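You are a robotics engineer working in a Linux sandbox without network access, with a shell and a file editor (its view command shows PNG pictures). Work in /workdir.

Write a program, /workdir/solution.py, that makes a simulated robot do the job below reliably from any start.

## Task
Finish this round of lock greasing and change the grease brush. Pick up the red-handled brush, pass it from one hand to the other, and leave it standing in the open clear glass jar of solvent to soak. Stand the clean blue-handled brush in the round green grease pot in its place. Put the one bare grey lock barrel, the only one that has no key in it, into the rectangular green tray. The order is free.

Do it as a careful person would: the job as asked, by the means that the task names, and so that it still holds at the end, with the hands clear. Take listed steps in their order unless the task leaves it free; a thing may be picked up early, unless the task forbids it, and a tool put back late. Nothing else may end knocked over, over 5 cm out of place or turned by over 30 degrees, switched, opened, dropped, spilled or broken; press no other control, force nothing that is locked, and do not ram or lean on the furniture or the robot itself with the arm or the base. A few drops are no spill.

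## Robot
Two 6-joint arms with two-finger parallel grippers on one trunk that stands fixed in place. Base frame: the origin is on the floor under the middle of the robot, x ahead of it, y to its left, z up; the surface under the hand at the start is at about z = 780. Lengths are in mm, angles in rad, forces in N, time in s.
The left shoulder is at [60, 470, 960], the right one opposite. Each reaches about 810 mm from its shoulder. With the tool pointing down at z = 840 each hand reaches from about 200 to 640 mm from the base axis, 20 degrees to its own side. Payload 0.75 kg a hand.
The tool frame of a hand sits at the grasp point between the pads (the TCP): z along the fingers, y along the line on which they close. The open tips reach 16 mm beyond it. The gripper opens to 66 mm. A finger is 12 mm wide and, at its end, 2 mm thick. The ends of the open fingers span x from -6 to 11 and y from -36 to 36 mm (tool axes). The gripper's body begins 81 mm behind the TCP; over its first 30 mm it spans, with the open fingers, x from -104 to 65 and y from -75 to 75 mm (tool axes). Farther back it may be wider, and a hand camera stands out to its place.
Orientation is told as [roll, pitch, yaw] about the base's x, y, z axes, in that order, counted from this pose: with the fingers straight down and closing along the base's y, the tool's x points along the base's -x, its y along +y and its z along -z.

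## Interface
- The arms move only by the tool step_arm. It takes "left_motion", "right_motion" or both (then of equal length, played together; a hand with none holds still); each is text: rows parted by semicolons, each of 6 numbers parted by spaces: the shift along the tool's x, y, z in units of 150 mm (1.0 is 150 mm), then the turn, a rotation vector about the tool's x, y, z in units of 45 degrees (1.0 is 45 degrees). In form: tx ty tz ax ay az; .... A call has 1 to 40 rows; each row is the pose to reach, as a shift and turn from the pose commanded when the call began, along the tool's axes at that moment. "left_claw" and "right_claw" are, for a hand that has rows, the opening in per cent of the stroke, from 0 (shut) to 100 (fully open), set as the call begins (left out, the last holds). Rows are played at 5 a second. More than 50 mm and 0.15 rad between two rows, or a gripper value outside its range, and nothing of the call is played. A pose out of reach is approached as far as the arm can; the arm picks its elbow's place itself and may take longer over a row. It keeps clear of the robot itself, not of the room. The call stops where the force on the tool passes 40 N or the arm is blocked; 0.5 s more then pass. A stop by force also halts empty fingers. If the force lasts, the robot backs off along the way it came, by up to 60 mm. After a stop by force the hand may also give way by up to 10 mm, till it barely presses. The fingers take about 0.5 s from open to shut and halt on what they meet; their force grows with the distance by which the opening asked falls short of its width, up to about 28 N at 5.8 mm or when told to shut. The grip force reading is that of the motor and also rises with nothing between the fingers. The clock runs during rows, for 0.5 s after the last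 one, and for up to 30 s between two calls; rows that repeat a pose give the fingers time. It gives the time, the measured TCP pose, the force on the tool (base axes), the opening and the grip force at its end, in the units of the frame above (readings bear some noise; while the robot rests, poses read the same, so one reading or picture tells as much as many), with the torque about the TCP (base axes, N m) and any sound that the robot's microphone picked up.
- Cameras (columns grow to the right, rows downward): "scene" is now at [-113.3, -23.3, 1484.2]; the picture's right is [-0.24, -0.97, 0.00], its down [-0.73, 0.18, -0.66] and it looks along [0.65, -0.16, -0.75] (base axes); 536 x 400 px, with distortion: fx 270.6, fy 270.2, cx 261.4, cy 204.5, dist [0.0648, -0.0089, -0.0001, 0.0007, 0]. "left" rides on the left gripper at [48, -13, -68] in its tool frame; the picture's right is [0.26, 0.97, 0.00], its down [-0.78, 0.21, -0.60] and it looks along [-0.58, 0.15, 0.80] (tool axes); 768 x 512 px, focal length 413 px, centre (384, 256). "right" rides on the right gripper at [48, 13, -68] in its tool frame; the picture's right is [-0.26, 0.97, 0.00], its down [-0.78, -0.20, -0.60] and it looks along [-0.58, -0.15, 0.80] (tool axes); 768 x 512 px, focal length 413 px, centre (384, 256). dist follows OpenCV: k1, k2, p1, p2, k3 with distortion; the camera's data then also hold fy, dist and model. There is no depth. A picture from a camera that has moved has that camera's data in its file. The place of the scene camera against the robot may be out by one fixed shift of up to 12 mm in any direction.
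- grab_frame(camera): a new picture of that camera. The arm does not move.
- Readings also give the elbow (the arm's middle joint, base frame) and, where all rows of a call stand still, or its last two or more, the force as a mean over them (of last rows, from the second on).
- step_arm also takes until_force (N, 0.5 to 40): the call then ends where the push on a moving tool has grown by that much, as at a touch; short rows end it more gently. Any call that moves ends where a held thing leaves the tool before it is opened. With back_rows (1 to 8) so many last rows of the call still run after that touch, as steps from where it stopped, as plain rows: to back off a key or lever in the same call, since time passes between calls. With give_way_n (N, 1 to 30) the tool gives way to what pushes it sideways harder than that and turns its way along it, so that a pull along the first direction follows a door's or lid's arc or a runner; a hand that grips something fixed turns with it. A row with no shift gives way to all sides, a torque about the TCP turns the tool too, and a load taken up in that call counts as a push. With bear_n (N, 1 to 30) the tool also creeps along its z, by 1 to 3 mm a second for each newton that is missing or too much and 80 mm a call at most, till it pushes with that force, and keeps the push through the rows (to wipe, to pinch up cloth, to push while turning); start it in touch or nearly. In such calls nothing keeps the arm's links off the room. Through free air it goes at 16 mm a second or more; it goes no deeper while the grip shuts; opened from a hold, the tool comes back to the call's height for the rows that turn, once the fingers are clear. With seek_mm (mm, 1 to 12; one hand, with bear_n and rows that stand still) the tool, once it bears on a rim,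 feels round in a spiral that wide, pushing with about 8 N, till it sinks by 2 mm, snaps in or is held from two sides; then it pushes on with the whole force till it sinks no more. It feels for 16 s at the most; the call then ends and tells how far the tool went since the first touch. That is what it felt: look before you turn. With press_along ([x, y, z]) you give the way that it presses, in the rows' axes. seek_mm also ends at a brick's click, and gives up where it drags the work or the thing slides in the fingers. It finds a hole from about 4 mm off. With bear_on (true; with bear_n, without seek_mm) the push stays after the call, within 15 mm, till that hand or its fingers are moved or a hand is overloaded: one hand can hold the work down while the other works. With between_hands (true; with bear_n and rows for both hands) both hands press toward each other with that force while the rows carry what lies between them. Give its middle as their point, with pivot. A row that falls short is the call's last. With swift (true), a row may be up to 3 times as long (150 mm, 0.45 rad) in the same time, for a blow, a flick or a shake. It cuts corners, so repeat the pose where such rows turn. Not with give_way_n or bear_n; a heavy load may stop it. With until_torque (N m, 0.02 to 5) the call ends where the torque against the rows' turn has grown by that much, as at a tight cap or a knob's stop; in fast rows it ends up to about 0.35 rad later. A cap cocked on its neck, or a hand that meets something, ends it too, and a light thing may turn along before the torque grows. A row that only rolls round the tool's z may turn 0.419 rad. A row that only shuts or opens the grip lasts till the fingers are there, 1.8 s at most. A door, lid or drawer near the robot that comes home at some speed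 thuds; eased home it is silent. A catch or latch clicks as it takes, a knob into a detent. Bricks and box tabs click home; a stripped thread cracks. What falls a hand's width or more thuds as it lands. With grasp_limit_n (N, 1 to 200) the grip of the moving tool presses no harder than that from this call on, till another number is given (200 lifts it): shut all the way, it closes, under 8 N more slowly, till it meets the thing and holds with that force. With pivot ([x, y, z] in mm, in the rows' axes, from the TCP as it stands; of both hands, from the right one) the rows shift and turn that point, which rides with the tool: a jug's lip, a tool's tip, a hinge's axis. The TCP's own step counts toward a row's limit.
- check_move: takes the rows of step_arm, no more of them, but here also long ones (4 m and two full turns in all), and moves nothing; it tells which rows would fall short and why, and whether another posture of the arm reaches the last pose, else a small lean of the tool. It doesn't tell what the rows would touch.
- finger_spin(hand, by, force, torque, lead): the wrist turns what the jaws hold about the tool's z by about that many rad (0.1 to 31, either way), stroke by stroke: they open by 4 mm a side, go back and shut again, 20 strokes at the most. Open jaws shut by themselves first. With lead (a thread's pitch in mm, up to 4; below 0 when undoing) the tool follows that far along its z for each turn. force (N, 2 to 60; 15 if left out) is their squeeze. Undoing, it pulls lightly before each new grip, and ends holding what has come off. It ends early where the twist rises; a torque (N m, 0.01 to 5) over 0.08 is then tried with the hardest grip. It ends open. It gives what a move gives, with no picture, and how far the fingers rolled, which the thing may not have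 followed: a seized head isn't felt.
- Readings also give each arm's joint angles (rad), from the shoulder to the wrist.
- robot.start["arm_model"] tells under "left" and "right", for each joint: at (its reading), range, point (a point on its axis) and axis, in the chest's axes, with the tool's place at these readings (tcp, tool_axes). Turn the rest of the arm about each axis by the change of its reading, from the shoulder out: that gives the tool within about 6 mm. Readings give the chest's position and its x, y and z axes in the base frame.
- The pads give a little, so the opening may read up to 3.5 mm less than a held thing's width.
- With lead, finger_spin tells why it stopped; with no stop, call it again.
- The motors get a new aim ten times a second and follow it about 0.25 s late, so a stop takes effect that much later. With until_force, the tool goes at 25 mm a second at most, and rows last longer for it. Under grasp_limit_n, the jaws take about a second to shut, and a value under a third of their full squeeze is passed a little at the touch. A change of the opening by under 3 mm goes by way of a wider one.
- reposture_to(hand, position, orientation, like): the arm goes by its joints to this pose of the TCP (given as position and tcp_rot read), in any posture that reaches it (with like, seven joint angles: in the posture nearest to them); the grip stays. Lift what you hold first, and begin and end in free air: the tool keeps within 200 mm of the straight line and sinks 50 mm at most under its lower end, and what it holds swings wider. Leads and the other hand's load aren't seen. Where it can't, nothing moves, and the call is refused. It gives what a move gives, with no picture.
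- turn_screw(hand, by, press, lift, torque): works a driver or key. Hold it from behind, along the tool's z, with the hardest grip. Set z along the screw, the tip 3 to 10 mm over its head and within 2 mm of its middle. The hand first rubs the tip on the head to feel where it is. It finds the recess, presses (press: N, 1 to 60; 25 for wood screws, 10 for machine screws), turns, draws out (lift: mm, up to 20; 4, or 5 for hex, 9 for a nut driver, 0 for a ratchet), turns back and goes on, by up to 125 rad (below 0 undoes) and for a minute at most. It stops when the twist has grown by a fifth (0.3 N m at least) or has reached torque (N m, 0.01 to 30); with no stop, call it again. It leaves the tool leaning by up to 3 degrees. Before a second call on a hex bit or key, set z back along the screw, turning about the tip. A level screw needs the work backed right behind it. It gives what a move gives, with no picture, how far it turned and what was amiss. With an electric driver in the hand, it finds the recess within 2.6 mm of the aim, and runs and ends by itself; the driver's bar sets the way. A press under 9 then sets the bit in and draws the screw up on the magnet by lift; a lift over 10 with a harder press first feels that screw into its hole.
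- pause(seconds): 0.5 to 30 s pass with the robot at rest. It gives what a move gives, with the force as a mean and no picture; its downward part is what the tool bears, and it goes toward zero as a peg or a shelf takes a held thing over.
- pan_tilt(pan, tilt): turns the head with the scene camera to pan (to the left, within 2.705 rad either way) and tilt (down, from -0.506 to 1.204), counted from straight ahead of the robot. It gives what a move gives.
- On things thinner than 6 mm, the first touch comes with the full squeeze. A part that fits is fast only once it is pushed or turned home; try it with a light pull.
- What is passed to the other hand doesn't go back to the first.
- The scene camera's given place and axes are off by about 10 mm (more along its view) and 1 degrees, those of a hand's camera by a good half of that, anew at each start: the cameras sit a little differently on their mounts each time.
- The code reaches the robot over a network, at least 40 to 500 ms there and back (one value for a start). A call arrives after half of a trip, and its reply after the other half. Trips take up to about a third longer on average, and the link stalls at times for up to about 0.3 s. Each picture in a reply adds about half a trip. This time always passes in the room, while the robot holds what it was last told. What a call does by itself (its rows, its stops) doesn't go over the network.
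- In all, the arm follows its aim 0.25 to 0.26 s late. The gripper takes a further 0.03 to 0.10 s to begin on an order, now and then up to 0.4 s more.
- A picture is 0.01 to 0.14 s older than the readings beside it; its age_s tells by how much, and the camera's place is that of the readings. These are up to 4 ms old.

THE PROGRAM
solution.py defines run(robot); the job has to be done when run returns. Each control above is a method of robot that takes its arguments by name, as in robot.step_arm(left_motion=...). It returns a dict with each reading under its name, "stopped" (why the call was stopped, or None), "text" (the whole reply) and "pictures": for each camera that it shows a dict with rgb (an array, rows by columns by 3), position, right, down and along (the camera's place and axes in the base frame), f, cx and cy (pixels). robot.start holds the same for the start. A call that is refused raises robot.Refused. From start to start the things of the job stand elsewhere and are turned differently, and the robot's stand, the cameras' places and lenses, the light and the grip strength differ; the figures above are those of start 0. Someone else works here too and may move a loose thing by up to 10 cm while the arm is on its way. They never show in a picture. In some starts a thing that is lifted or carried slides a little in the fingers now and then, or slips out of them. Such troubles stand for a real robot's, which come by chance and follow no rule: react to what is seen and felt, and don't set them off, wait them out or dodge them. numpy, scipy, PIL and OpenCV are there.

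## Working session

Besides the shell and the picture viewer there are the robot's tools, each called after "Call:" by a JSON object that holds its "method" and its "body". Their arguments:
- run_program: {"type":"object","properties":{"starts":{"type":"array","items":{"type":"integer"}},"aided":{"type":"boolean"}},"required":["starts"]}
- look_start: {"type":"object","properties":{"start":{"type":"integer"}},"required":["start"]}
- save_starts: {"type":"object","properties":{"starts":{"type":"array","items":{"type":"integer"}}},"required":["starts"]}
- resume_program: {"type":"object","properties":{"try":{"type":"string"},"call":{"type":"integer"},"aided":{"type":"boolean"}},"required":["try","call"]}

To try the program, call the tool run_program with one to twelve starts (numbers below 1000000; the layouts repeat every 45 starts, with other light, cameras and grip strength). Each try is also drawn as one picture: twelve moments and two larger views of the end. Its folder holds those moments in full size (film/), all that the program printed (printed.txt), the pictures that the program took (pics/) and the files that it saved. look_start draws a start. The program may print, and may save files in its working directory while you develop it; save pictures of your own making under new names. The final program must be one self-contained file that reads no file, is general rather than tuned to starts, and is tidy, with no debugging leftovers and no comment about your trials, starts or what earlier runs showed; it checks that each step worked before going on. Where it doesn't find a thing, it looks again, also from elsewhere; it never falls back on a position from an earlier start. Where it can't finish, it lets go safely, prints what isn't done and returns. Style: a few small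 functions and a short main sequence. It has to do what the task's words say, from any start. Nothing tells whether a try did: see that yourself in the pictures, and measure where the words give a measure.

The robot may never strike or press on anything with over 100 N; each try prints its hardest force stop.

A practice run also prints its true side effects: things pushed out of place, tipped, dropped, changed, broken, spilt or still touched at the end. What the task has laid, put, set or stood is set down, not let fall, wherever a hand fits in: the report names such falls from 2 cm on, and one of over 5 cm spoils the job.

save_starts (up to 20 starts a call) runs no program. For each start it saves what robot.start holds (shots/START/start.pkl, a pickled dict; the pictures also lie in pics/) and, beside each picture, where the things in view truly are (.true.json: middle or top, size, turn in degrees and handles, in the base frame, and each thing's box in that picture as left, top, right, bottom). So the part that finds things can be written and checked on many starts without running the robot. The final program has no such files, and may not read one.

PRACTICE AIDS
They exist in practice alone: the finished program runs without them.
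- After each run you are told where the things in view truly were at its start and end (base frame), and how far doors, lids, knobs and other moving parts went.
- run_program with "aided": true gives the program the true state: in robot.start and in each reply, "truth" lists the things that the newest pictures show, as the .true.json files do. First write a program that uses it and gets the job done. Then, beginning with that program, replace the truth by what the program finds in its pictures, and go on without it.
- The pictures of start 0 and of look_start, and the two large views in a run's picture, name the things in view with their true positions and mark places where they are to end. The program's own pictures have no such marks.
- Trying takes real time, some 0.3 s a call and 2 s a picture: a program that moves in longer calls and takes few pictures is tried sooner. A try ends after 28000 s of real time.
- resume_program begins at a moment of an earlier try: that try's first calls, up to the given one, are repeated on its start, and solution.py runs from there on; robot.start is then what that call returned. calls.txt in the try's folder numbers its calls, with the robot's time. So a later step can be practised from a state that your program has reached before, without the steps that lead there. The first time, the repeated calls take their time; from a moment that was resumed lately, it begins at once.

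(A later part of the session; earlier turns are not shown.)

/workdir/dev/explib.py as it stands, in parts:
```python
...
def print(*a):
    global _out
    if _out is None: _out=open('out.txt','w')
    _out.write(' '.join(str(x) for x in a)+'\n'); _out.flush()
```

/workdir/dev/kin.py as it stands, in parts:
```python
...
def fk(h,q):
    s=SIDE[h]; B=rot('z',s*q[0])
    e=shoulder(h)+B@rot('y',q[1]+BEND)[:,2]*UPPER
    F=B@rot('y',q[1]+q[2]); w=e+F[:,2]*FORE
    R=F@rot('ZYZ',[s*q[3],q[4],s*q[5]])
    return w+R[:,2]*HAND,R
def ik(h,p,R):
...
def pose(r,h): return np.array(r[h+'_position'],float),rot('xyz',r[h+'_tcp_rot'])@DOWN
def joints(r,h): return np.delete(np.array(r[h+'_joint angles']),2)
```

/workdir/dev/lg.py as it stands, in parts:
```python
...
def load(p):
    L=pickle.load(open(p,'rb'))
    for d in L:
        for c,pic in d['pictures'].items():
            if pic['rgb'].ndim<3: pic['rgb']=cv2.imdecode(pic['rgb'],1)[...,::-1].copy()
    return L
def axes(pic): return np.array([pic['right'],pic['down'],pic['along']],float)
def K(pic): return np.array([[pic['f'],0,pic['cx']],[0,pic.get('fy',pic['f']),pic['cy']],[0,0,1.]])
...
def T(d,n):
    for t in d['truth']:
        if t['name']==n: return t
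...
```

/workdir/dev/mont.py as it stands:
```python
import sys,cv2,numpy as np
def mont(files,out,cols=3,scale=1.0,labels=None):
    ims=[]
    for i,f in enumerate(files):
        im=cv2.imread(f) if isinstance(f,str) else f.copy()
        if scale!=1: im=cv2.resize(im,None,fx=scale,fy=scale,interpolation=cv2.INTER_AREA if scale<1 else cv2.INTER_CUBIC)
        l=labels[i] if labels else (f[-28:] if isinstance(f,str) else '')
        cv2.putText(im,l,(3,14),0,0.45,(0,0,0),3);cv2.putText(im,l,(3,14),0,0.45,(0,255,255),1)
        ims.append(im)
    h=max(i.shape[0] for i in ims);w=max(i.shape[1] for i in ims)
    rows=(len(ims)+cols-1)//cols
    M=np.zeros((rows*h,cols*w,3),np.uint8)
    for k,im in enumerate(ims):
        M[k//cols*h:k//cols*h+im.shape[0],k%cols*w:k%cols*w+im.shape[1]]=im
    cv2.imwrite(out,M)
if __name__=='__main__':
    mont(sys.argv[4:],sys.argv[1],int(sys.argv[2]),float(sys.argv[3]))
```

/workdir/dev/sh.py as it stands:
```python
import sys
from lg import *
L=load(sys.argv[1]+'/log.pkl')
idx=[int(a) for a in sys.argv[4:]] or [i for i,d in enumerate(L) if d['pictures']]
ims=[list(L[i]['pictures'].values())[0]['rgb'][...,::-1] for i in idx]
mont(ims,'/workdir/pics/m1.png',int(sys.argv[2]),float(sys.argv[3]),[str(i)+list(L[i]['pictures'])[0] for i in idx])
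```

Call:
{"method": "run_program", "body": {"starts": [0,2,4,5,8,18,36,39,48], "aided": true}}

```text
start 0: the program ran to its end; ended at 106 s after 48 calls; force stops 0; side effects: none; picture: runs/008_start0/film.png
truly, at the start (base frame, mm): grease brush middle [341.0, -83.0, 784.0], turned 117.0 degrees; wash jar middle [495.0, 148.0, 821.0], turned 1.0 degrees; clean brush middle [432.0, -348.0, 784.0], turned 88.0 degrees; grease pot middle [550.0, -228.0, 814.0], turned 119.0 degrees; lock barrel middle [566.0, -136.0, 786.0], turned 112.0 degrees; parts tray middle [579.0, -3.0, 797.0], turned 161.0 degrees; sample key middle [610.0, 240.0, 855.0], turned 90.0 degrees; test lock middle [610.0, 246.0, 832.0], turned to 0.0 degrees (shut 0.0, open 90.0)
truly, at the end (base frame, mm): grease brush middle [341.0, -83.0, 784.0], turned 117.0 degrees; wash jar middle [495.0, 148.0, 821.0], turned 1.0 degrees; clean brush middle [432.0, -348.0, 784.0], turned 88.0 degrees; grease pot middle [550.0, -228.0, 814.0], turned 119.0 degrees; lock barrel middle [566.0, -136.0, 786.0], turned 112.0 degrees; parts tray middle [579.0, -3.0, 797.0], turned 161.0 degrees; zero key middle [554.0, -514.0, 830.0], slid to -0.0 (shut 0.0, open 6.0); count key middle [554.0, -543.0, 830.0], slid to -0.0 (shut 0.0, open 6.0); grease pump middle [657.0, 550.0, 976.0], slid to -0.0 (shut 0.0, open 22.0); sample key middle [610.0, 240.0, 855.0], turned 90.0 degrees
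truly, parts that move: test lock turns from 0 (shut) to 90 (open) degrees: 0 at the start, 0 to 0 on the way, 0 at the end; grease pump slides from 0 (shut) to 22 (open) mm: -0 at the start, -0 to -0 on the way, -0 at the end; zero key slides from 0 (shut) to 6 (open) mm: -0 at the start, -0 to -0 on the way, -0 at the end; spare key turns from -30 (shut) to 150 (open) degrees: -0 at the start, -0 to -0 on the way, -0 at the end; count key slides from 0 (shut) to 6 (open) mm: -0 at the start, -0 to -0 on the way, -0 at the end

start 2: the program ran to its end; ended at 104 s after 48 calls; force stops 0; side effects: none; picture: runs/008_start2/film.png
truly, at the start (base frame, mm): grease brush middle [411.0, -212.0, 784.0], turned -88.0 degrees; wash jar middle [388.0, 147.0, 821.0], turned -70.0 degrees; clean brush middle [302.0, -123.0, 784.0], turned -77.0 degrees; grease pot middle [544.0, -272.0, 814.0], turned 45.0 degrees; lock barrel middle [566.0, -86.0, 786.0], turned 112.0 degrees; parts tray middle [556.0, 125.0, 797.0], turned 122.0 degrees; zero key middle [554.0, -464.0, 830.0], slid to -0.0 (shut 0.0, open 6.0); count key middle [554.0, -493.0, 830.0], slid to -0.0 (shut 0.0, open 6.0); lock set middle [695.0, -236.0, 789.0], turned 150.0 degrees
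truly, at the end (base frame, mm): grease brush middle [411.0, -212.0, 784.0], turned -88.0 degrees; wash jar middle [388.0, 147.0, 821.0], turned -70.0 degrees; clean brush middle [302.0, -123.0, 784.0], turned -77.0 degrees; grease pot middle [544.0, -272.0, 814.0], turned 45.0 degrees; lock barrel middle [566.0, -86.0, 786.0], turned 112.0 degrees; parts tray middle [556.0, 125.0, 797.0], turned 122.0 degrees; zero key middle [554.0, -464.0, 830.0], slid to -0.0 (shut 0.0, open 6.0); count key middle [554.0, -493.0, 830.0], slid to -0.0 (shut 0.0, open 6.0); sample key middle [610.0, 290.0, 855.0], turned 90.0 degrees
truly, parts that move: zero key slides from 0 (shut) to 6 (open) mm: -0 at the start, -0 to -0 on the way, -0 at the end; count key slides from 0 (shut) to 6 (open) mm: -0 at the start, -0 to -0 on the way, -0 at the end; test lock turns from 0 (shut) to 90 (open) degrees: 0 at the start, 0 to 0 on the way, 0 at the end; spare key turns from -30 (shut) to 150 (open) degrees: -0 at the start, -0 to -0 on the way, -0 at the end; grease pump slides from 0 (shut) to 22 (open) mm: -0 at the start, -0 to -0 on the way, -0 at the end

start 4: the program ran to its end; ended at 99 s after 48 calls; force stops 0; side effects: none; picture: runs/008_start4/film.png
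truly, at the start (base frame, mm): grease brush middle [349.0, -178.0, 784.0], turned 66.0 degrees; wash jar middle [423.0, 171.0, 821.0], turned 114.0 degrees; clean brush middle [474.0, -85.0, 784.0], turned -99.0 degrees; grease pot middle [529.0, -290.0, 814.0], turned -64.0 degrees; lock barrel middle [566.0, -86.0, 786.0], turned 112.0 degrees; parts tray middle [601.0, 97.0, 797.0], turned -132.0 degrees
truly, at the end (base frame, mm): grease brush middle [349.0, -178.0, 784.0], turned 66.0 degrees; wash jar middle [423.0, 171.0, 821.0], turned 114.0 degrees; clean brush middle [474.0, -85.0, 784.0], turned -99.0 degrees; grease pot middle [529.0, -290.0, 814.0], turned -64.0 degrees; lock barrel middle [566.0, -86.0, 786.0], turned 112.0 degrees; parts tray middle [601.0, 97.0, 797.0], turned -132.0 degrees; zero key middle [554.0, -464.0, 830.0], slid to -0.0 (shut 0.0, open 6.0); count key middle [554.0, -493.0, 830.0], slid to -0.0 (shut 0.0, open 6.0); sample key middle [610.0, 290.0, 855.0], turned 90.0 degrees; desk lamp middle [415.0, -751.0, 1008.0], turned 145.0 degrees
truly, parts that move: test lock turns from 0 (shut) to 90 (open) degrees: 0 at the start, 0 to 0 on the way, 0 at the end; zero key slides from 0 (shut) to 6 (open) mm: -0 at the start, -0 to -0 on the way, -0 at the end; count key slides from 0 (shut) to 6 (open) mm: -0 at the start, -0 to -0 on the way, -0 at the end; grease pump slides from 0 (shut) to 22 (open) mm: -0 at the start, -0 to -0 on the way, -0 at the end; spare key turns from -30 (shut) to 150 (open) degrees: -0 at the start, -0 to -0 on the way, -0 at the end

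start 5: the program ran to its end; ended at 105 s after 47 calls; force stops 0; side effects: none; picture: runs/008_start5/film.png
truly, at the start (base frame, mm): grease brush middle [371.0, -48.0, 784.0], turned 108.0 degrees; wash jar middle [488.0, 270.0, 821.0], turned -111.0 degrees; clean brush middle [418.0, 131.0, 784.0], turned -2.0 degrees; grease pot middle [512.0, 20.0, 814.0], turned 93.0 degrees; lock barrel middle [616.0, 114.0, 786.0], turned 112.0 degrees; parts tray middle [673.0, 285.0, 797.0], turned 140.0 degrees; sample key middle [660.0, 490.0, 855.0], turned 90.0 degrees; test lock middle [660.0, 496.0, 832.0], turned to 0.0 degrees (shut 0.0, open 90.0)
truly, at the end (base frame, mm): grease brush middle [371.0, -48.0, 784.0], turned 108.0 degrees; wash jar middle [488.0, 270.0, 821.0], turned -111.0 degrees; clean brush middle [418.0, 131.0, 784.0], turned -2.0 degrees; grease pot middle [512.0, 20.0, 814.0], turned 93.0 degrees; lock barrel middle [616.0, 114.0, 786.0], turned 112.0 degrees; parts tray middle [673.0, 285.0, 797.0], turned 140.0 degrees; desk lamp middle [465.0, -551.0, 1008.0], turned 145.0 degrees; desk lamp switch middle [385.0, -583.0, 802.0], slid to -0.0 (shut 0.0, open 2.0); count key middle [604.0, -293.0, 830.0], slid to -0.0 (shut 0.0, open 6.0)
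truly, parts that move: test lock turns from 0 (shut) to 90 (open) degrees: 0 at the start, 0 to 0 on the way, 0 at the end; zero key slides from 0 (shut) to 6 (open) mm: -0 at the start, -0 to -0 on the way, -0 at the end; count key slides from 0 (shut) to 6 (open) mm: -0 at the start, -0 to -0 on the way, -0 at the end; desk lamp switch slides from 0 (shut) to 2 (open) mm: -0 at the start, -0 to -0 on the way, -0 at the end

start 8: the program ran to its end; ended at 98 s after 48 calls; force stops 0; side effects: none; picture: runs/008_start8/film.png
truly, at the start (base frame, mm): grease brush middle [380.0, -209.0, 784.0], turned 90.0 degrees; wash jar middle [573.0, 126.0, 821.0], turned 40.0 degrees; clean brush middle [322.0, -246.0, 784.0], turned 87.0 degrees; grease pot middle [466.0, -225.0, 814.0], turned 41.0 degrees; lock barrel middle [566.0, -136.0, 786.0], turned 112.0 degrees; parts tray middle [607.0, -32.0, 797.0], turned -158.0 degrees; sample key middle [610.0, 240.0, 855.0], turned 90.0 degrees
truly, at the end (base frame, mm): grease brush middle [380.0, -209.0, 784.0], turned 90.0 degrees; wash jar middle [573.0, 126.0, 821.0], turned 40.0 degrees; clean brush middle [322.0, -246.0, 784.0], turned 87.0 degrees; grease pot middle [466.0, -225.0, 814.0], turned 41.0 degrees; lock barrel middle [566.0, -136.0, 786.0], turned 112.0 degrees; parts tray middle [607.0, -32.0, 797.0], turned -158.0 degrees; zero key middle [554.0, -514.0, 830.0], slid to -0.0 (shut 0.0, open 6.0); count key middle [554.0, -543.0, 830.0], slid to -0.0 (shut 0.0, open 6.0); grease pump middle [657.0, 550.0, 976.0], slid to -0.0 (shut 0.0, open 22.0); sample key middle [610.0, 240.0, 855.0], turned 90.0 degrees
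truly, parts that move: test lock turns from 0 (shut) to 90 (open) degrees: 0 at the start, 0 to 0 on the way, 0 at the end; grease pump slides from 0 (shut) to 22 (open) mm: -0 at the start, -0 to -0 on the way, -0 at the end; spare key turns from -30 (shut) to 150 (open) degrees: -0 at the start, -0 to -0 on the way, -0 at the end; zero key slides from 0 (shut) to 6 (open) mm: -0 at the start, -0 to -0 on the way, -0 at the end; count key slides from 0 (shut) to 6 (open) mm: -0 at the start, -0 to -0 on the way, -0 at the end

start 18: the program ran to its end; ended at 105 s after 48 calls; force stops 0; side effects: none; picture: runs/008_start18/film.png
truly, at the start (base frame, mm): grease brush middle [272.0, -209.0, 784.0], turned -91.0 degrees; wash jar middle [504.0, 138.0, 821.0], turned 173.0 degrees; clean brush middle [336.0, -128.0, 784.0], turned -80.0 degrees; grease pot middle [572.0, -315.0, 814.0], turned 179.0 degrees; lock barrel middle [566.0, -136.0, 786.0], turned 112.0 degrees; parts tray middle [662.0, -126.0, 797.0], turned 70.0 degrees; sample key middle [610.0, 240.0, 855.0], turned 90.0 degrees; test lock middle [610.0, 246.0, 832.0], turned to 0.0 degrees (shut 0.0, open 90.0)
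truly, at the end (base frame, mm): grease brush middle [272.0, -209.0, 784.0], turned -91.0 degrees; wash jar middle [504.0, 138.0, 821.0], turned 173.0 degrees; clean brush middle [336.0, -128.0, 784.0], turned -80.0 degrees; grease pot middle [572.0, -315.0, 814.0], turned 179.0 degrees; lock barrel middle [566.0, -136.0, 786.0], turned 112.0 degrees; parts tray middle [662.0, -126.0, 797.0], turned 70.0 degrees; zero key middle [554.0, -514.0, 830.0], slid to -0.0 (shut 0.0, open 6.0); count key middle [554.0, -543.0, 830.0], slid to -0.0 (shut 0.0, open 6.0); grease pump middle [657.0, 550.0, 976.0], slid to -0.0 (shut 0.0, open 22.0)
truly, parts that move: test lock turns from 0 (shut) to 90 (open) degrees: 0 at the start, 0 to 0 on the way, 0 at the end; grease pump slides from 0 (shut) to 22 (open) mm: -0 at the start, -0 to -0 on the way, -0 at the end; zero key slides from 0 (shut) to 6 (open) mm: -0 at the start, -0 to -0 on the way, -0 at the end; count key slides from 0 (shut) to 6 (open) mm: -0 at the start, -0 to -0 on the way, -0 at the end; spare key turns from -30 (shut) to 150 (open) degrees: -0 at the start, -0 to -0 on the way, -0 at the end

start 36: the program ran to its end; ended at 94 s after 48 calls; force stops 0; side effects: none; picture: runs/008_start36/film.png
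truly, at the start (base frame, mm): grease brush middle [389.0, -106.0, 784.0], turned -97.0 degrees; wash jar middle [385.0, 159.0, 821.0], turned 47.0 degrees; clean brush middle [480.0, -141.0, 784.0], turned -87.0 degrees; grease pot middle [552.0, -241.0, 814.0], turned 4.0 degrees; lock barrel middle [566.0, -136.0, 786.0], turned 112.0 degrees; parts tray middle [612.0, -26.0, 797.0], turned 100.0 degrees; zero key middle [554.0, -514.0, 830.0], slid to -0.0 (shut 0.0, open 6.0); count key middle [554.0, -543.0, 830.0], slid to -0.0 (shut 0.0, open 6.0); lock set middle [695.0, -286.0, 789.0], turned 150.0 degrees; key pair middle [744.0, -348.0, 809.0], turned 79.0 degrees; lock set middle [647.0, -502.0, 786.0], turned -95.0 degrees; lock set middle [750.0, -401.0, 812.0], turned -51.0 degrees; lock set middle [737.0, -386.0, 794.0], turned -80.0 degrees; lock set middle [754.0, -328.0, 799.0], turned 4.0 degrees; key pair middle [774.0, -344.0, 803.0], turned 29.0 degrees; sample key middle [610.0, 240.0, 855.0], turned 90.0 degrees
truly, at the end (base frame, mm): grease brush middle [389.0, -106.0, 784.0], turned -97.0 degrees; wash jar middle [385.0, 159.0, 821.0], turned 47.0 degrees; clean brush middle [480.0, -141.0, 784.0], turned -87.0 degrees; grease pot middle [552.0, -241.0, 814.0], turned 4.0 degrees; lock barrel middle [566.0, -136.0, 786.0], turned 112.0 degrees; parts tray middle [612.0, -26.0, 797.0], turned 100.0 degrees; zero key middle [554.0, -514.0, 830.0], slid to -0.0 (shut 0.0, open 6.0); count key middle [554.0, -543.0, 830.0], slid to -0.0 (shut 0.0, open 6.0); grease pump middle [657.0, 550.0, 976.0], slid to -0.0 (shut 0.0, open 22.0); sample key middle [610.0, 240.0, 855.0], turned 90.0 degrees
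truly, parts that move: zero key slides from 0 (shut) to 6 (open) mm: -0 at the start, -0 to -0 on the way, -0 at the end; count key slides from 0 (shut) to 6 (open) mm: -0 at the start, -0 to -0 on the way, -0 at the end; grease pump slides from 0 (shut) to 22 (open) mm: -0 at the start, -0 to -0 on the way, -0 at the end; test lock turns from 0 (shut) to 90 (open) degrees: 0 at the start, 0 to 0 on the way, 0 at the end; spare key turns from -30 (shut) to 150 (open) degrees: -0 at the start, -0 to -0 on the way, -0 at the end

start 39: the program ran to its end; ended at 93 s after 48 calls; force stops 0; side effects: none; picture: runs/008_start39/film.png
truly, at the start (base frame, mm): grease brush middle [368.0, -140.0, 784.0], turned 103.0 degrees; wash jar middle [585.0, 108.0, 821.0], turned 110.0 degrees; clean brush middle [434.0, -126.0, 784.0], turned -89.0 degrees; grease pot middle [527.0, -284.0, 814.0], turned -98.0 degrees; lock barrel middle [566.0, -136.0, 786.0], turned 112.0 degrees; parts tray middle [551.0, -26.0, 797.0], turned 19.0 degrees; sample key middle [610.0, 240.0, 855.0], turned 90.0 degrees; lock set middle [695.0, -286.0, 789.0], turned 150.0 degrees; zero key middle [554.0, -514.0, 830.0], slid to -0.0 (shut 0.0, open 6.0); test lock middle [610.0, 246.0, 832.0], turned to 0.0 degrees (shut 0.0, open 90.0)
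truly, at the end (base frame, mm): grease brush middle [368.0, -140.0, 784.0], turned 103.0 degrees; wash jar middle [585.0, 108.0, 821.0], turned 110.0 degrees; clean brush middle [434.0, -126.0, 784.0], turned -89.0 degrees; grease pot middle [527.0, -284.0, 814.0], turned -98.0 degrees; parts tray middle [551.0, -26.0, 797.0], turned 19.0 degrees; zero key middle [554.0, -514.0, 830.0], slid to -0.0 (shut 0.0, open 6.0); count key middle [554.0, -543.0, 830.0], slid to -0.0 (shut 0.0, open 6.0); grease pump middle [657.0, 550.0, 976.0], slid to -0.0 (shut 0.0, open 22.0)
truly, parts that move: zero key slides from 0 (shut) to 6 (open) mm: -0 at the start, -0 to -0 on the way, -0 at the end; test lock turns from 0 (shut) to 90 (open) degrees: 0 at the start, 0 to 0 on the way, 0 at the end; grease pump slides from 0 (shut) to 22 (open) mm: -0 at the start, -0 to -0 on the way, -0 at the end; spare key turns from -30 (shut) to 150 (open) degrees: -0 at the start, -0 to -0 on the way, -0 at the end; count key slides from 0 (shut) to 6 (open) mm: -0 at the start, -0 to -0 on the way, -0 at the end

start 48: the program ran to its end; ended at 96 s after 48 calls; force stops 0; side effects: none; picture: runs/008_start48/film.png
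truly, at the start (base frame, mm): grease brush middle [273.0, -102.0, 784.0], turned -91.0 degrees; wash jar middle [435.0, 165.0, 821.0], turned -12.0 degrees; clean brush middle [436.0, -198.0, 784.0], turned 90.0 degrees; grease pot middle [521.0, -344.0, 814.0], turned -150.0 degrees; lock barrel middle [566.0, -136.0, 786.0], turned 112.0 degrees; parts tray middle [592.0, 0.0, 797.0], turned 12.0 degrees; sample key middle [610.0, 240.0, 855.0], turned 90.0 degrees; test lock middle [610.0, 246.0, 832.0], turned to 0.0 degrees (shut 0.0, open 90.0)
truly, at the end (base frame, mm): grease brush middle [273.0, -102.0, 784.0], turned -91.0 degrees; wash jar middle [435.0, 165.0, 821.0], turned -12.0 degrees; clean brush middle [436.0, -198.0, 784.0], turned 90.0 degrees; grease pot middle [521.0, -344.0, 814.0], turned -150.0 degrees; lock barrel middle [566.0, -136.0, 786.0], turned 112.0 degrees; parts tray middle [592.0, 0.0, 797.0], turned 12.0 degrees; zero key middle [554.0, -514.0, 830.0], slid to -0.0 (shut 0.0, open 6.0); count key middle [554.0, -543.0, 830.0], slid to -0.0 (shut 0.0, open 6.0); grease pump middle [657.0, 550.0, 976.0], slid to -0.0 (shut 0.0, open 22.0)
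truly, parts that move: test lock turns from 0 (shut) to 90 (open) degrees: 0 at the start, 0 to 0 on the way, 0 at the end; grease pump slides from 0 (shut) to 22 (open) mm: -0 at the start, -0 to -0 on the way, -0 at the end; zero key slides from 0 (shut) to 6 (open) mm: -0 at the start, -0 to -0 on the way, -0 at the end; count key slides from 0 (shut) to 6 (open) mm: -0 at the start, -0 to -0 on the way, -0 at the end; spare key turns from -30 (shut) to 150 (open) degrees: -0 at the start, -0 to -0 on the way, -0 at the end
```

```bash
cd /workdir/dev; python3 sh.py ../runs/008_start5 4 0.48 $(python3 -c "
from lg import *
L=load('../runs/008_start5/log.pkl');print(*[i for i,d in enumerate(L) if d['pictures']][1:21])"); cat > t2.py <<'E'
from lg import *
np.set_printoptions(precision=1,suppress=True,linewidth=200)
for s in (0,36):
  L=load(f'../runs/008_start{s}/log.pkl')
  for h in ('right',):
    prev=ik(h,*pose(L[0],h))[0]
    for d in L:
        if d['call']=='step_arm' and h+'_motion' in d['kw']:
            qc=ik(h,*d['cmd'][h])[0]; print(s,h,''.join('+' if v>0 else '-' for v in qc-prev),(joints(d,h)-qc)*1000,(pose(d,h)[0]-d['cmd'][h][0]));prev=qc
E
python3 t2.py
```

```text
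0 right --+--- [  2.1  23.1 -13.9   3.    6.1  -1.9] [ 2.4  3.7 -3.3]
0 right ++-+++ [ 1.4 -7.5  3.3 -0.  -1.4 -5.6] [-0.7 -0.6  3.2]
0 right -+++-+ [  3.8  35.6 -11.2  -9.2   5.9  -4.1] [  0.7   1.1 -16.8]
0 right +---++ [-1.7 35.2 -5.1  3.1  3.  -7.7] [  2.1   0.7 -16.9]
0 right -++++- [-0.7  9.3 -1.8  2.6 -3.6  2.5] [ 1.2  1.2 -3.6]
0 right +-+--- [ -5.4  30.7 -12.6   9.   10.1  -1.1] [ 2.4  0.7 -9.2]
0 right +-+--- [-3.5 26.5 -7.7 10.   5.6  2.7] [ 1.9  1.3 -9. ]
0 right ++---- [ -3.7 -10.9  -7.2   8.4   3.2  -0.4] [ 0.9 -1.4  6.2]
0 right -+-++- [ 3.8 -5.  -1.8 -7.4 11.1  4. ] [-2.3 -0.6  3.2]
0 right ++-+-+ [  0.4   4.8 -15.3  -6.3   9.5  -3. ] [1.1 0.4 2.4]
0 right --+--+ [  0.8  36.8  -8.9   4.6  -3.1 -11.3] [ -0.3   1.8 -14.8]
0 right --+-++ [  0.    9.5   6.6  10.  -17.7  -2. ] [ 2.7  3.1 -3.4]
36 right +-+--+ [ 0.1 18.1 -3.9 -3.  -0.9 -3.9] [ 2.5  1.2 -5.1]
36 right ++-+++ [  3.4 -14.5  22.3  -9.  -11.4  -5.6] [-0.9 -1.9  1.5]
36 right -+++-+ [  1.8  36.6 -16.2 -17.2   5.9  -4.1] [  1.7   0.6 -17.6]
36 right +---++ [-0.7 35.2 -8.1 -3.9  5.  -5.7] [  1.9   1.4 -16. ]
36 right -++++- [ 1.3  0.3 -8.8 -2.4 -3.6  7.5] [2.  0.9 1.7]
36 right +-+--- [ -1.4  30.7 -11.6  -1.   10.1   7.9] [ 2.5  0.2 -9.3]
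36 right +-+--- [ -2.5  27.5 -10.7   0.    5.6   6.7] [ 2.6  0.6 -8.9]
36 right ++---- [  1.3 -10.9  -0.2  -3.6   6.2  14.6] [-0.5 -1.2  5.9]
36 right -+-++- [  3.8  -8.   12.2 -12.4  -2.9   8. ] [-1.2 -0.8  1.1]
36 right ++-+-+ [ -3.6  -4.2   3.7 -10.3   0.5  -7. ] [ 2.4 -2.6  1.8]
36 right --+--+ [  2.8  34.8 -10.9  -4.4  -3.1  -4.3] [  1.    1.  -13.8]
36 right --+-++ [  0.    7.5  -2.4   3.  -10.7   0. ] [ 2.9  1.8 -0.6]
```

View /workdir/pics/m1.png

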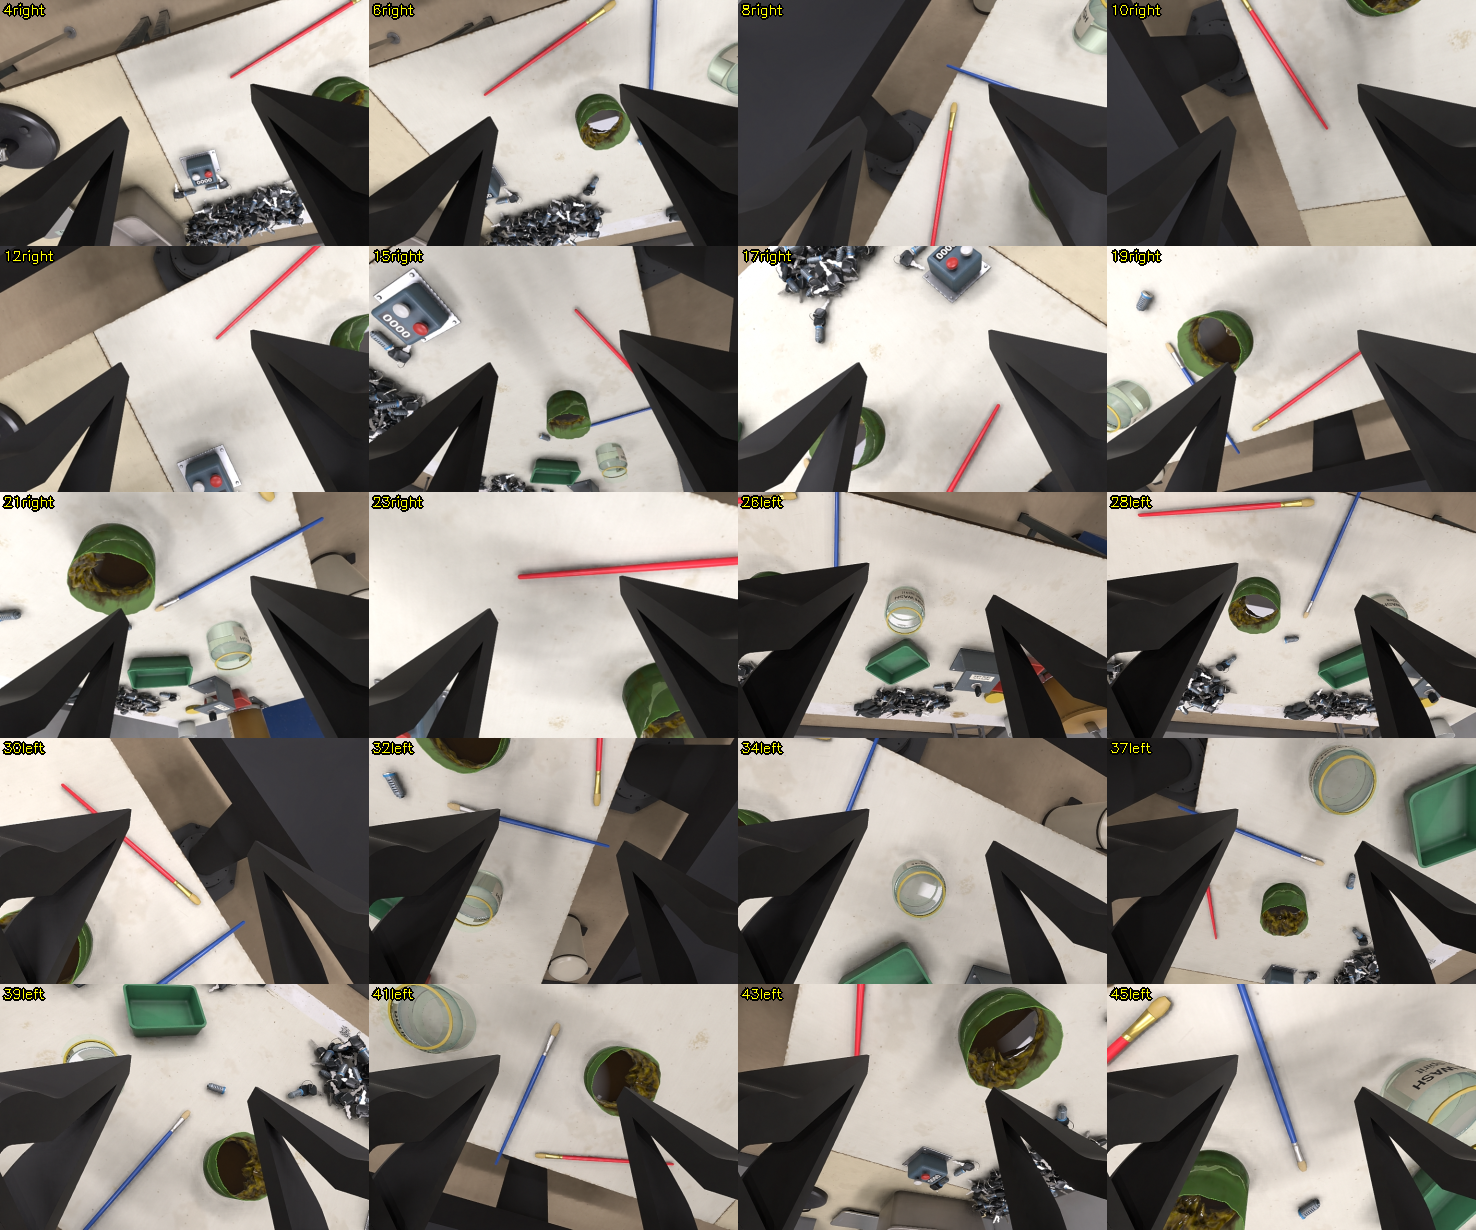

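```bash
cd /workdir/dev; cat > cal.py <<'E'
from lg import *
from scipy.optimize import least_squares
import itertools,time,sys
np.set_printoptions(precision=1,suppress=True,linewidth=200)
BENCH=780.
class A:
    def __init__(s,h,start):
        s.h=h;p,R=pose(start,h);pic=start['pictures'][h]
        s.mp=R.T@(pic['position']-p); s.mR=Rotation.from_matrix(R.T@axes(pic).T).as_matrix(); s.x=np.zeros(NP)
    def cam(s,q):
        dq=s.x[:6].copy()
        if NP>12:
            e=1e-4;z=fk(s.h,q)[0][2]
            for j in (1,2,3,4):
                d=np.zeros(6);d[j]=e
                dq[j]-=s.x[11+j]*(fk(s.h,q+d)[0][2]-z)/e/(400 if j<3 else 200)
        p,R=fk(s.h,q+dq)
        return p+R@(s.mp+s.x[6:9]),R@Rotation.from_rotvec(s.x[9:12]).as_matrix()@s.mR
class V:
    def __init__(s,arm,pic):
        s.arm=arm;s.pic=pic;R=axes(pic).T@arm.mR.T; s.q=ik(arm.h,pic['position']-R@arm.mp,R)[0]
    def ortho(s,im,z=BENCH,x0=220,y0=-560,w=560,h=1120):
        c,R=s.arm.cam(s.q)
        H=K(s.pic)@R.T@np.c_[[1,0,0],[0,1,0],np.array([x0,y0,z])-c]
        return cv2.warpPerspective(im,H,(w,h),flags=cv2.INTER_LINEAR|cv2.WARP_INVERSE_MAP)
def specks(v):
    g=np.log(v.pic['rgb'].astype('f4')@np.float32([.2,.3,.5])+8)
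    sm=cv2.GaussianBlur(g,(0,0),1.0)
    ground=cv2.morphologyEx(sm,cv2.MORPH_CLOSE,np.ones((9,9)))
    k=np.ones((13,13))
    plain=(cv2.dilate(ground,k)-cv2.erode(sm,k)<0.3)&(cv2.dilate(ground,k)-cv2.erode(ground,k)<0.07)&(sm>np.percentile(sm,90)-0.45)
    m=v.ortho(plain.astype('f4')); o=v.ortho(g)*m
    bl=lambda sg:cv2.GaussianBlur(o,(0,0),sg)/(cv2.GaussianBlur(m,(0,0),sg)+1e-6)
    rel=(bl(3.5)-bl(1.0))*(m>.99)
    ys,xs=np.nonzero((rel==cv2.dilate(rel,np.ones((9,9))))&(rel>0.005)&(cv2.erode(m,np.ones((5,5)))>.99))
    k=np.argsort(-rel[ys,xs])[:200];ys,xs=ys[k],xs[k]
    soft=np.pad(np.tanh(cv2.GaussianBlur(rel,(0,0),1.5)/0.004),24)
    D=np.array([soft[y:y+49:2,x:x+49:2] for x,y in zip(xs,ys)]).reshape(-1,25,25);D[:,10:15,10:15]=0;D=D.reshape(-1,625)
    D/=np.linalg.norm(D,axis=1,keepdims=True)+1e-9
    P=np.c_[xs+220,ys-560,xs*0+BENCH];c,R=v.arm.cam(v.q)
    return P,(P-c)@R,D
def calibrate(arms,views,verbose=True):
    sig=np.r_[np.radians([1,.5,.7,3,1.5,2]),3,3,3,np.radians([.4,.4,.4]),np.radians([.5]*4)][:NP]
    x=np.zeros(2*NP)
    for gate,thr,scales in ((90,.42,(10,2)),(6,.35,(.7,))):
        F=[specks(v) for v in views];I=[];Ry=[]
        for i,j in itertools.combinations(range(len(views)),2):
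            if not len(F[i][0]) or not len(F[j][0]): continue
            S=F[i][2]@F[j][2].T*(np.linalg.norm(F[i][0][:,None]-F[j][0],axis=2)<gate)
            for a in np.argsort(-S.max(1))[:25]:
                b=S[a].argmax()
                if S[a,b]>thr and S[:,b].argmax()==a: I.append((i,j));Ry.append((F[i][1][a],F[j][1][b]))
        I=np.array(I);Ry=np.array(Ry)
        def gaps(x):
            for k,a in enumerate(arms): a.x=x[NP*k:NP*k+NP]*sig
            C,R=map(np.array,zip(*[v.arm.cam(v.q) for v in views]))
            d=np.einsum('nkij,nkj->nki',R[I],Ry);P=C[I]+d*((BENCH-C[I][...,2:])/d[...,2:])
            return (P[:,0]-P[:,1])[:,:2]
        for sc in scales:
            for it in range(3):
                w=1/np.sqrt(sc**2+(gaps(x)**2).sum(1,keepdims=True))*0.4
                x=least_squares(lambda x:np.r_[(gaps(x)*w).ravel(),x],x,max_nfev=2).x
        e=np.linalg.norm(gaps(x),axis=1)
        cross=np.array([views[i].arm is not views[j].arm for i,j in I])
        if verbose: print('  matches',len(I),'inl',(e<2).sum(),'cross',(cross&(e<2)).sum(),'median',np.median(e[e<4]).round(2),np.bincount(I[e<2].ravel()))
NP=int(sys.argv[1]) if __name__=='__main__' else 12
def get(s,run='008'):
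    L=load(f'../runs/{run}_start{s}/log.pkl')
    arms={h:A(h,L[0]) for h in ('right','left')}
    views=[V(arms[c],p) for d in L for c,p in d['pictures'].items() if c!='scene']
    return L,arms,views
if __name__=='__main__':
  for s in (0,2,4,5,8,18,36,39,48):
    L,arms,views=get(s);t=time.time();print(s)
    calibrate(list(arms.values()),views)
    for a in arms.values(): print('  ',a.h,np.degrees(a.x[:6]),a.x[6:9],np.degrees(a.x[9:]),round(time.time()-t,1))
E
python3 cal.py 12; python3 cal.py 16 | grep -v matches
```

```text
0
  matches 3744 inl 3552 cross 1379 median 0.78 [362 330 261 427 252 286 274 384 292 367 279 155 301 413 439 275 302 485 335 379 316 190]
  matches 4393 inl 4087 cross 1812 median 0.96 [417 390 301 483 372 285 292 470 337 421 323 219 354 460 477 311 347 493 381 417 332 292]
   right [ 1.5  0.4 -0.4 -3.3  0.4 -1.4] [-3.   1.6 -2. ] [ 0.8  0.4 -0.1] 2.7
   left [-0.2 -0.4  0.5 -0.8  1.4 -2.6] [ 2.8  0.7 -0.9] [-0.3 -0.1  0.1] 2.7
2
  matches 4053 inl 3828 cross 1634 median 0.81 [259 471 299 431 272 287 305 460 348 473 341 303 261 480 385 312 252 375 319 433 363 227]
  matches 4557 inl 4302 cross 1999 median 0.97 [323 493 357 457 339 323 358 470 362 492 354 362 288 502 459 316 306 500 352 477 397 317]
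   right [-0.4  0.1 -0.2  0.8  0.   1. ] [-6.1  4.6  5. ] [ 0.5  0.4 -0.1] 2.6
   left [-1.8 -0.2 -0.2  4.9  0.4 -0.7] [ 1.7  0.3 -4.9] [ 0.  -0.5  0. ] 2.6
4
  matches 4244 inl 4013 cross 1826 median 0.85 [435 438 301 436 285 325 285 473 356 401 353 332 250 460 425 332 251 466 325 459 355 283]
  matches 4481 inl 4147 cross 1937 median 0.99 [436 456 308 436 320 325 298 483 360 437 365 351 288 463 426 331 281 487 317 456 358 312]
   right [ 0.6  0.4 -0.2 -2.8  1.6  1.1] [-5.1 -4.8 -3.8] [-0.4 -0.1  0.1] 2.5
   left [-0.5  0.1 -0.   2.1 -0.1  0.2] [-1.6  2.9 -0.3] [-0.1 -0.6 -0. ] 2.5
5
  matches 4327 inl 4157 cross 1979 median 0.72 [461 201 386 451 409 335 392 473 357 459 379 277 373 490 366 321 381 491 357 454 346 155]
  matches 4627 inl 4437 cross 2122 median 0.96 [466 259 397 472 444 344 406 495 374 465 398 315 402 506 386 354 405 504 386 491 366 239]
   right [-0.2 -0.3  0.1  2.2 -2.3  0.6] [ 8.6  0.9 -0.9] [-0.3  0.   0. ] 2.4
   left [ 0.4  0.2 -0.3 -2.8  0.5 -0.2] [ 3.9 -5.7 -7.7] [-0.4 -0.   0.1] 2.4
8
  matches 4548 inl 4290 cross 2073 median 0.77 [425 459 371 482 404 267 372 477 342 452 347 116 422 462 487 375 390 472 406 460 288 304]
  matches 4836 inl 4539 cross 2236 median 0.97 [441 470 394 499 442 307 395 487 357 483 360 169 439 468 499 394 398 485 412 485 347 347]
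   right [-0.5  0.3 -0.1  0.2 -0.8 -0.2] [ 2.2  4.4 -5.2] [ 0.  -0.  -0.1] 2.4
   left [ 1.2 -0.2  0.2 -2.5 -2.8 -2.6] [ 5.4  0.7 -4.3] [ 0.1 -0.2  0.1] 2.4
18
  matches 4715 inl 4563 cross 2137 median 0.74 [456 475 321 509 388 303 336 497 336 491 401 377 365 470 486 360 360 520 385 490 429 371]
  matches 4873 inl 4633 cross 2186 median 0.95 [480 485 342 515 419 310 343 487 351 483 377 389 366 468 489 354 358 519 407 502 431 391]
   right [-0.5 -0.  -0.4  1.   2.   0.1] [-1.6 -4.6 -1.5] [-0.2 -0.   0.1] 2.5
   left [ 0.3 -0.2  0.1 -0.1  0.1  3.1] [ 4.5  2.8 -3.7] [ 0.4 -0.2 -0.2] 2.5
36
  matches 3714 inl 3401 cross 1314 median 0.93 [192 360 212 389 226 306 246 434 297 374 282 224 281 359 368 260 276 471 330 403 301 211]
  matches 3988 inl 3512 cross 1364 median 1.0 [208 375 222 417 236 303 255 482 316 418 248 269 276 365 368 260 259 475 340 392 293 247]
   right [ 1.1  0.2 -0.  -3.8  1.5  2.8] [-5.3 -3.9  9. ] [ 0.4 -0.9  0.1] 2.4
   left [ 0.8  0.   0.2 -1.6 -0.2  0.4] [-0.6 -8.  -4.1] [-0.3  0.2  0.1] 2.4
39
  matches 3557 inl 3328 cross 1267 median 0.88 [312 398 248 457 347 181 230 351 245 303 327  88 284 426 359 336 291 330 306 356 211 270]
  matches 4353 inl 4057 cross 1889 median 0.99 [368 429 311 494 415 235 366 477 297 442 340 138 335 448 435 345 351 475 341 448 297 327]
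   right [-1.1  0.1 -0.1  4.4 -0.2 -0.1] [ 0.5  0.7 -4.3] [ 0.2 -0.1 -0. ] 2.4
   left [ 0.8  0.6 -0.6 -4.5  2.4 -0.4] [-5.2 -2.6  2. ] [0.2 0.6 0.1] 2.4
48
  matches 4170 inl 3889 cross 1716 median 0.87 [388 392 265 434 336 302 327 448 324 404 215 203 348 441 435 306 341 473 337 483 364 212]
  matches 4461 inl 4083 cross 1870 median 0.98 [391 414 266 453 364 314 348 474 335 430 231 238 363 463 454 315 348 480 374 493 371 247]
   right [ 0.5  0.5 -0.5 -3.   2.  -0. ] [-5.4 -2.4  5.8] [-0.  0.  0.] 2.4
   left [ 0.7 -0.   0.1 -0.  -1.2  2.4] [ 3.3 -4.2  0.6] [ 0.3 -0.2 -0. ] 2.4
0
   right [ 1.5  0.5 -0.4 -3.3  0.4 -1.4] [-2.9  1.5 -1.8] [ 0.8  0.4 -0.1 -0.  -0.   0.  -0. ] 5.1
   left [-0.2  0.1  0.3 -0.8  1.4 -2.7] [ 3.1  0.7 -2.8] [-0.3 -0.2  0.1 -0.2  0.1 -0.4 -0.3] 5.1
2
   right [-0.4 -0.1 -0.2  0.8 -0.   1. ] [-6.2  4.5  5.1] [ 0.5  0.4 -0.1  0.1  0.1 -0.   0. ] 5.4
   left [-1.7 -0.4 -0.   4.9  0.3 -0.7] [ 1.4  0.4 -5. ] [ 0.  -0.4  0.   0.1 -0.1 -0.   0. ] 5.4
4
   right [ 0.7  0.4 -0.3 -2.8  1.5  1.1] [-5.2 -4.8 -3.5] [-0.4 -0.1  0.1 -0.   0.2  0.   0.1] 5.3
   left [-0.5 -0.6  0.6  2.1 -0.3  0.2] [-2.2  2.9 -0.6] [-0.1 -0.5 -0.   0.4 -0.2 -0.1  0. ] 5.3
5
   right [-0.3  0.1 -0.1  2.2 -2.2  0.6] [ 8.8  0.9 -1.8] [-0.3 -0.   0.  -0.1  0.  -0.1 -0.1] 5.3
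   left [ 0.4  0.4 -0.4 -2.8  0.6 -0.2] [ 4.  -5.7 -7.9] [-0.4 -0.1  0.1 -0.1  0.  -0.1  0. ] 5.3
8
   right [-0.5 -0.1  0.2  0.1 -0.9 -0.2] [ 2.   4.6 -5.5] [ 0.1  0.  -0.1  0.2 -0.  -0.  -0.1] 5.4
   left [ 1.2  0.2 -0.  -2.4 -2.7 -2.6] [ 5.6  0.7 -4.4] [ 0.2 -0.2  0.1 -0.2  0.1 -0.  -0.1] 5.4
18
   right [-0.5  0.3 -0.6  0.9  2.1  0. ] [-1.1 -5.  -0.6] [-0.2 -0.1  0.1 -0.2 -0.1  0.2  0.2] 5.4
   left [ 0.3 -0.2  0.  -0.1  0.1  3. ] [ 4.5  2.8 -3.7] [ 0.4 -0.2 -0.2 -0.   0.1  0.  -0. ] 5.4
36
   right [ 1.1  0.5 -0.2 -3.8  1.5  2.8] [-5.1 -3.9  7.9] [ 0.4 -1.   0.1 -0.1  0.  -0.2 -0.2] 5.3
   left [ 0.8  0.3 -0.1 -1.6 -0.3  0.4] [-0.3 -8.1 -5.7] [-0.3  0.2  0.1 -0.1  0.3 -0.3 -0.3] 5.3
39
   right [-1.1 -0.5  0.3  4.4 -0.4 -0.1] [-0.   1.1 -5.1] [ 0.2 -0.1 -0.   0.3 -0.  -0.2 -0.1] 5.4
   left [ 0.9  0.6 -0.5 -4.5  2.3 -0.5] [-5.2 -2.5  1.9] [ 0.2  0.6  0.1 -0.   0.  -0.1  0.2] 5.4
48
   right [ 0.4  1.  -1.1 -3.   2.  -0.1] [-5.1 -2.7  5.1] [-0.1 -0.1  0.  -0.2  0.6 -0.2 -0.2] 5.4
   left [ 0.6  0.3 -0.2 -0.  -1.1  2.3] [ 3.6 -4.1  0.1] [ 0.3 -0.2 -0.  -0.2  0.2 -0.1 -0.1] 5.4
```

```bash
cd /workdir/dev; cat > t3.py <<'E'
import cal
from cal import *
def tips(pic,h):
    g=pic['rgb'].mean(2); m=(g<(np.percentile(g,85)+25)/2).astype('u1')
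    m=cv2.morphologyEx(m,cv2.MORPH_OPEN,np.ones((2,2)))
    m[pic['rgb'].max(2).astype(int)-pic['rgb'].min(2)>40]=0
    n,lab=cv2.connectedComponents(m);out=[]
    for seed,dirn in (((330,100),(1,-1.3)),((330,690),(-1,-1.3))):
        ys,xs=np.nonzero(lab==lab[seed]);k=(abs(xs-384)<230)&(ys<280)&((xs-384)*dirn[0]<-70);xs,ys=xs[k],ys[k]
        if not len(xs): out.append((0,0));continue
        i=np.argmax(xs*dirn[0]+ys*dirn[1]);out.append((xs[i],ys[i]))
    return out
test=[np.array(q) for q in ([.83,.6,1.76,-1.86,1.29,2.4],[.9,.8,.9,0,1.4,1.5],[.7,1.1,.6,0.2,.9,0],[.9,.4,2,2.6,.9,-2])]
for s in (0,2,4,5,8,18,36,39,48):
    L,arms,views=get(s)
    calibrate(list(arms.values()),views,False)
    full={h:a.x.copy() for h,a in arms.items()}
    for sub in (None,(1,2,3,5,6,7)):
      if sub: calibrate(list(arms.values()),[views[2+k+o] for o in (0,10) for k in sub],False)
      o=[]
      for h,a in arms.items():
        vs=[v for v in views if v.arm is a]
        t=np.median([tips(v.pic,h) for v in vs],0)
        c=a.mp+a.x[6:9];R=Rotation.from_rotvec(a.x[9:12]).as_matrix()@a.mR
        d=(R@np.linalg.inv(K(vs[0].pic))@np.c_[t,[1,1]].T).T; d/=d[:,2:]
        k=66/(d[1,1]-d[0,1]);P=c+d*k
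        o.append(f'{h} {P.mean(0)} {np.degrees((P[1,0]-P[0,0])/66):.1f}'+(str(np.array([np.linalg.norm(fk(h,q+a.x[:6])[0]-fk(h,q+full[h][:6])[0]) for q in test])) if sub else ''))
      print(s,*o)
E
python3 t3.py
```

```text
0 right [ 7.9  0.9 15. ] 0.6 left [ 9.  -0.8 15.9] -0.6
0 right [ 7.9  0.8 15.1] 0.6[0.5 0.5 0.6 0.6] left [ 8.2 -0.9 15.9] -0.6[0.6 0.6 0.6 0.6]
2 right [ 8.5  0.2 15.3] 0.5 left [ 9.   1.5 15.7] -0.5
2 right [ 8.8 -0.3 15.3] 0.5[0.3 0.4 0.4 0.2] left [ 9.3  1.4 15.9] -0.5[0.5 0.5 0.6 0.5]
4 right [ 7.8  0.5 14.7] 0.1 left [ 9.8 -0.5 15.5] 0.0
4 right [ 7.7  0.6 15.1] 0.1[0.4 0.4 0.3 0.3] left [ 9.5 -1.2 16.2] -0.0[0.3 0.5 0.7 0.4]
5 right [ 5.9 20.3 97.8] -74.5 left [ 6.9  0.4 16.3] -1.1
5 right [ 5.9 20.5 97.5] -74.5[0.8 0.6 0.8 0.7] left [ 6.6  0.7 16.4] -1.1[1.  0.7 0.7 0.9]
8 right [ 8.3  0.2 14.6] -0.5 left [ 7.4 -1.4 15.8] 0.2
8 right [ 7.8  0.3 15.2] -0.5[0.9 0.9 1.  0.8] left [ 7.4 -1.2 15.5] 0.2[1.1 1.3 1.7 1. ]
18 right [ 8.1  0.8 15.8] 0.2 left [ 7.7  2.  16.3] -0.1
18 right [ 8.6  0.7 15. ] 0.1[0.9 1.  1.2 0.6] left [ 7.6  2.2 16.6] -0.1[0.9 0.9 1.1 0.7]
36 right [ 7.9  0.7 15.4] -0.0 left [ 9.5  0.3 15. ] -0.7
36 right [ 8.4  0.7 15. ] -0.0[1.1 1.1 1.3 1.1] left [ 9.5  1.  15.4] -0.7[0.3 0.6 0.8 0.6]
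39 right [ 9.   0.5 14.5] 0.1 left [ 8.1 -1.4 15. ] -0.3
39 right [ 8.8  0.2 15.3] 0.1[1.  1.5 2.1 1.3] left [ 8.4 -1.3 15.3] -0.4[0.7 1.  1.1 0.7]
48 right [ 8.5  1.3 14.5] 0.6 left [ 8.7  1.1 16.7] 2.1
48 right [ 8.8  1.3 14.6] 0.6[1.1 0.8 0.8 1.2] left [ 8.8  1.1 16.6] 2.1[1.1 1.2 1.5 1.1]
```

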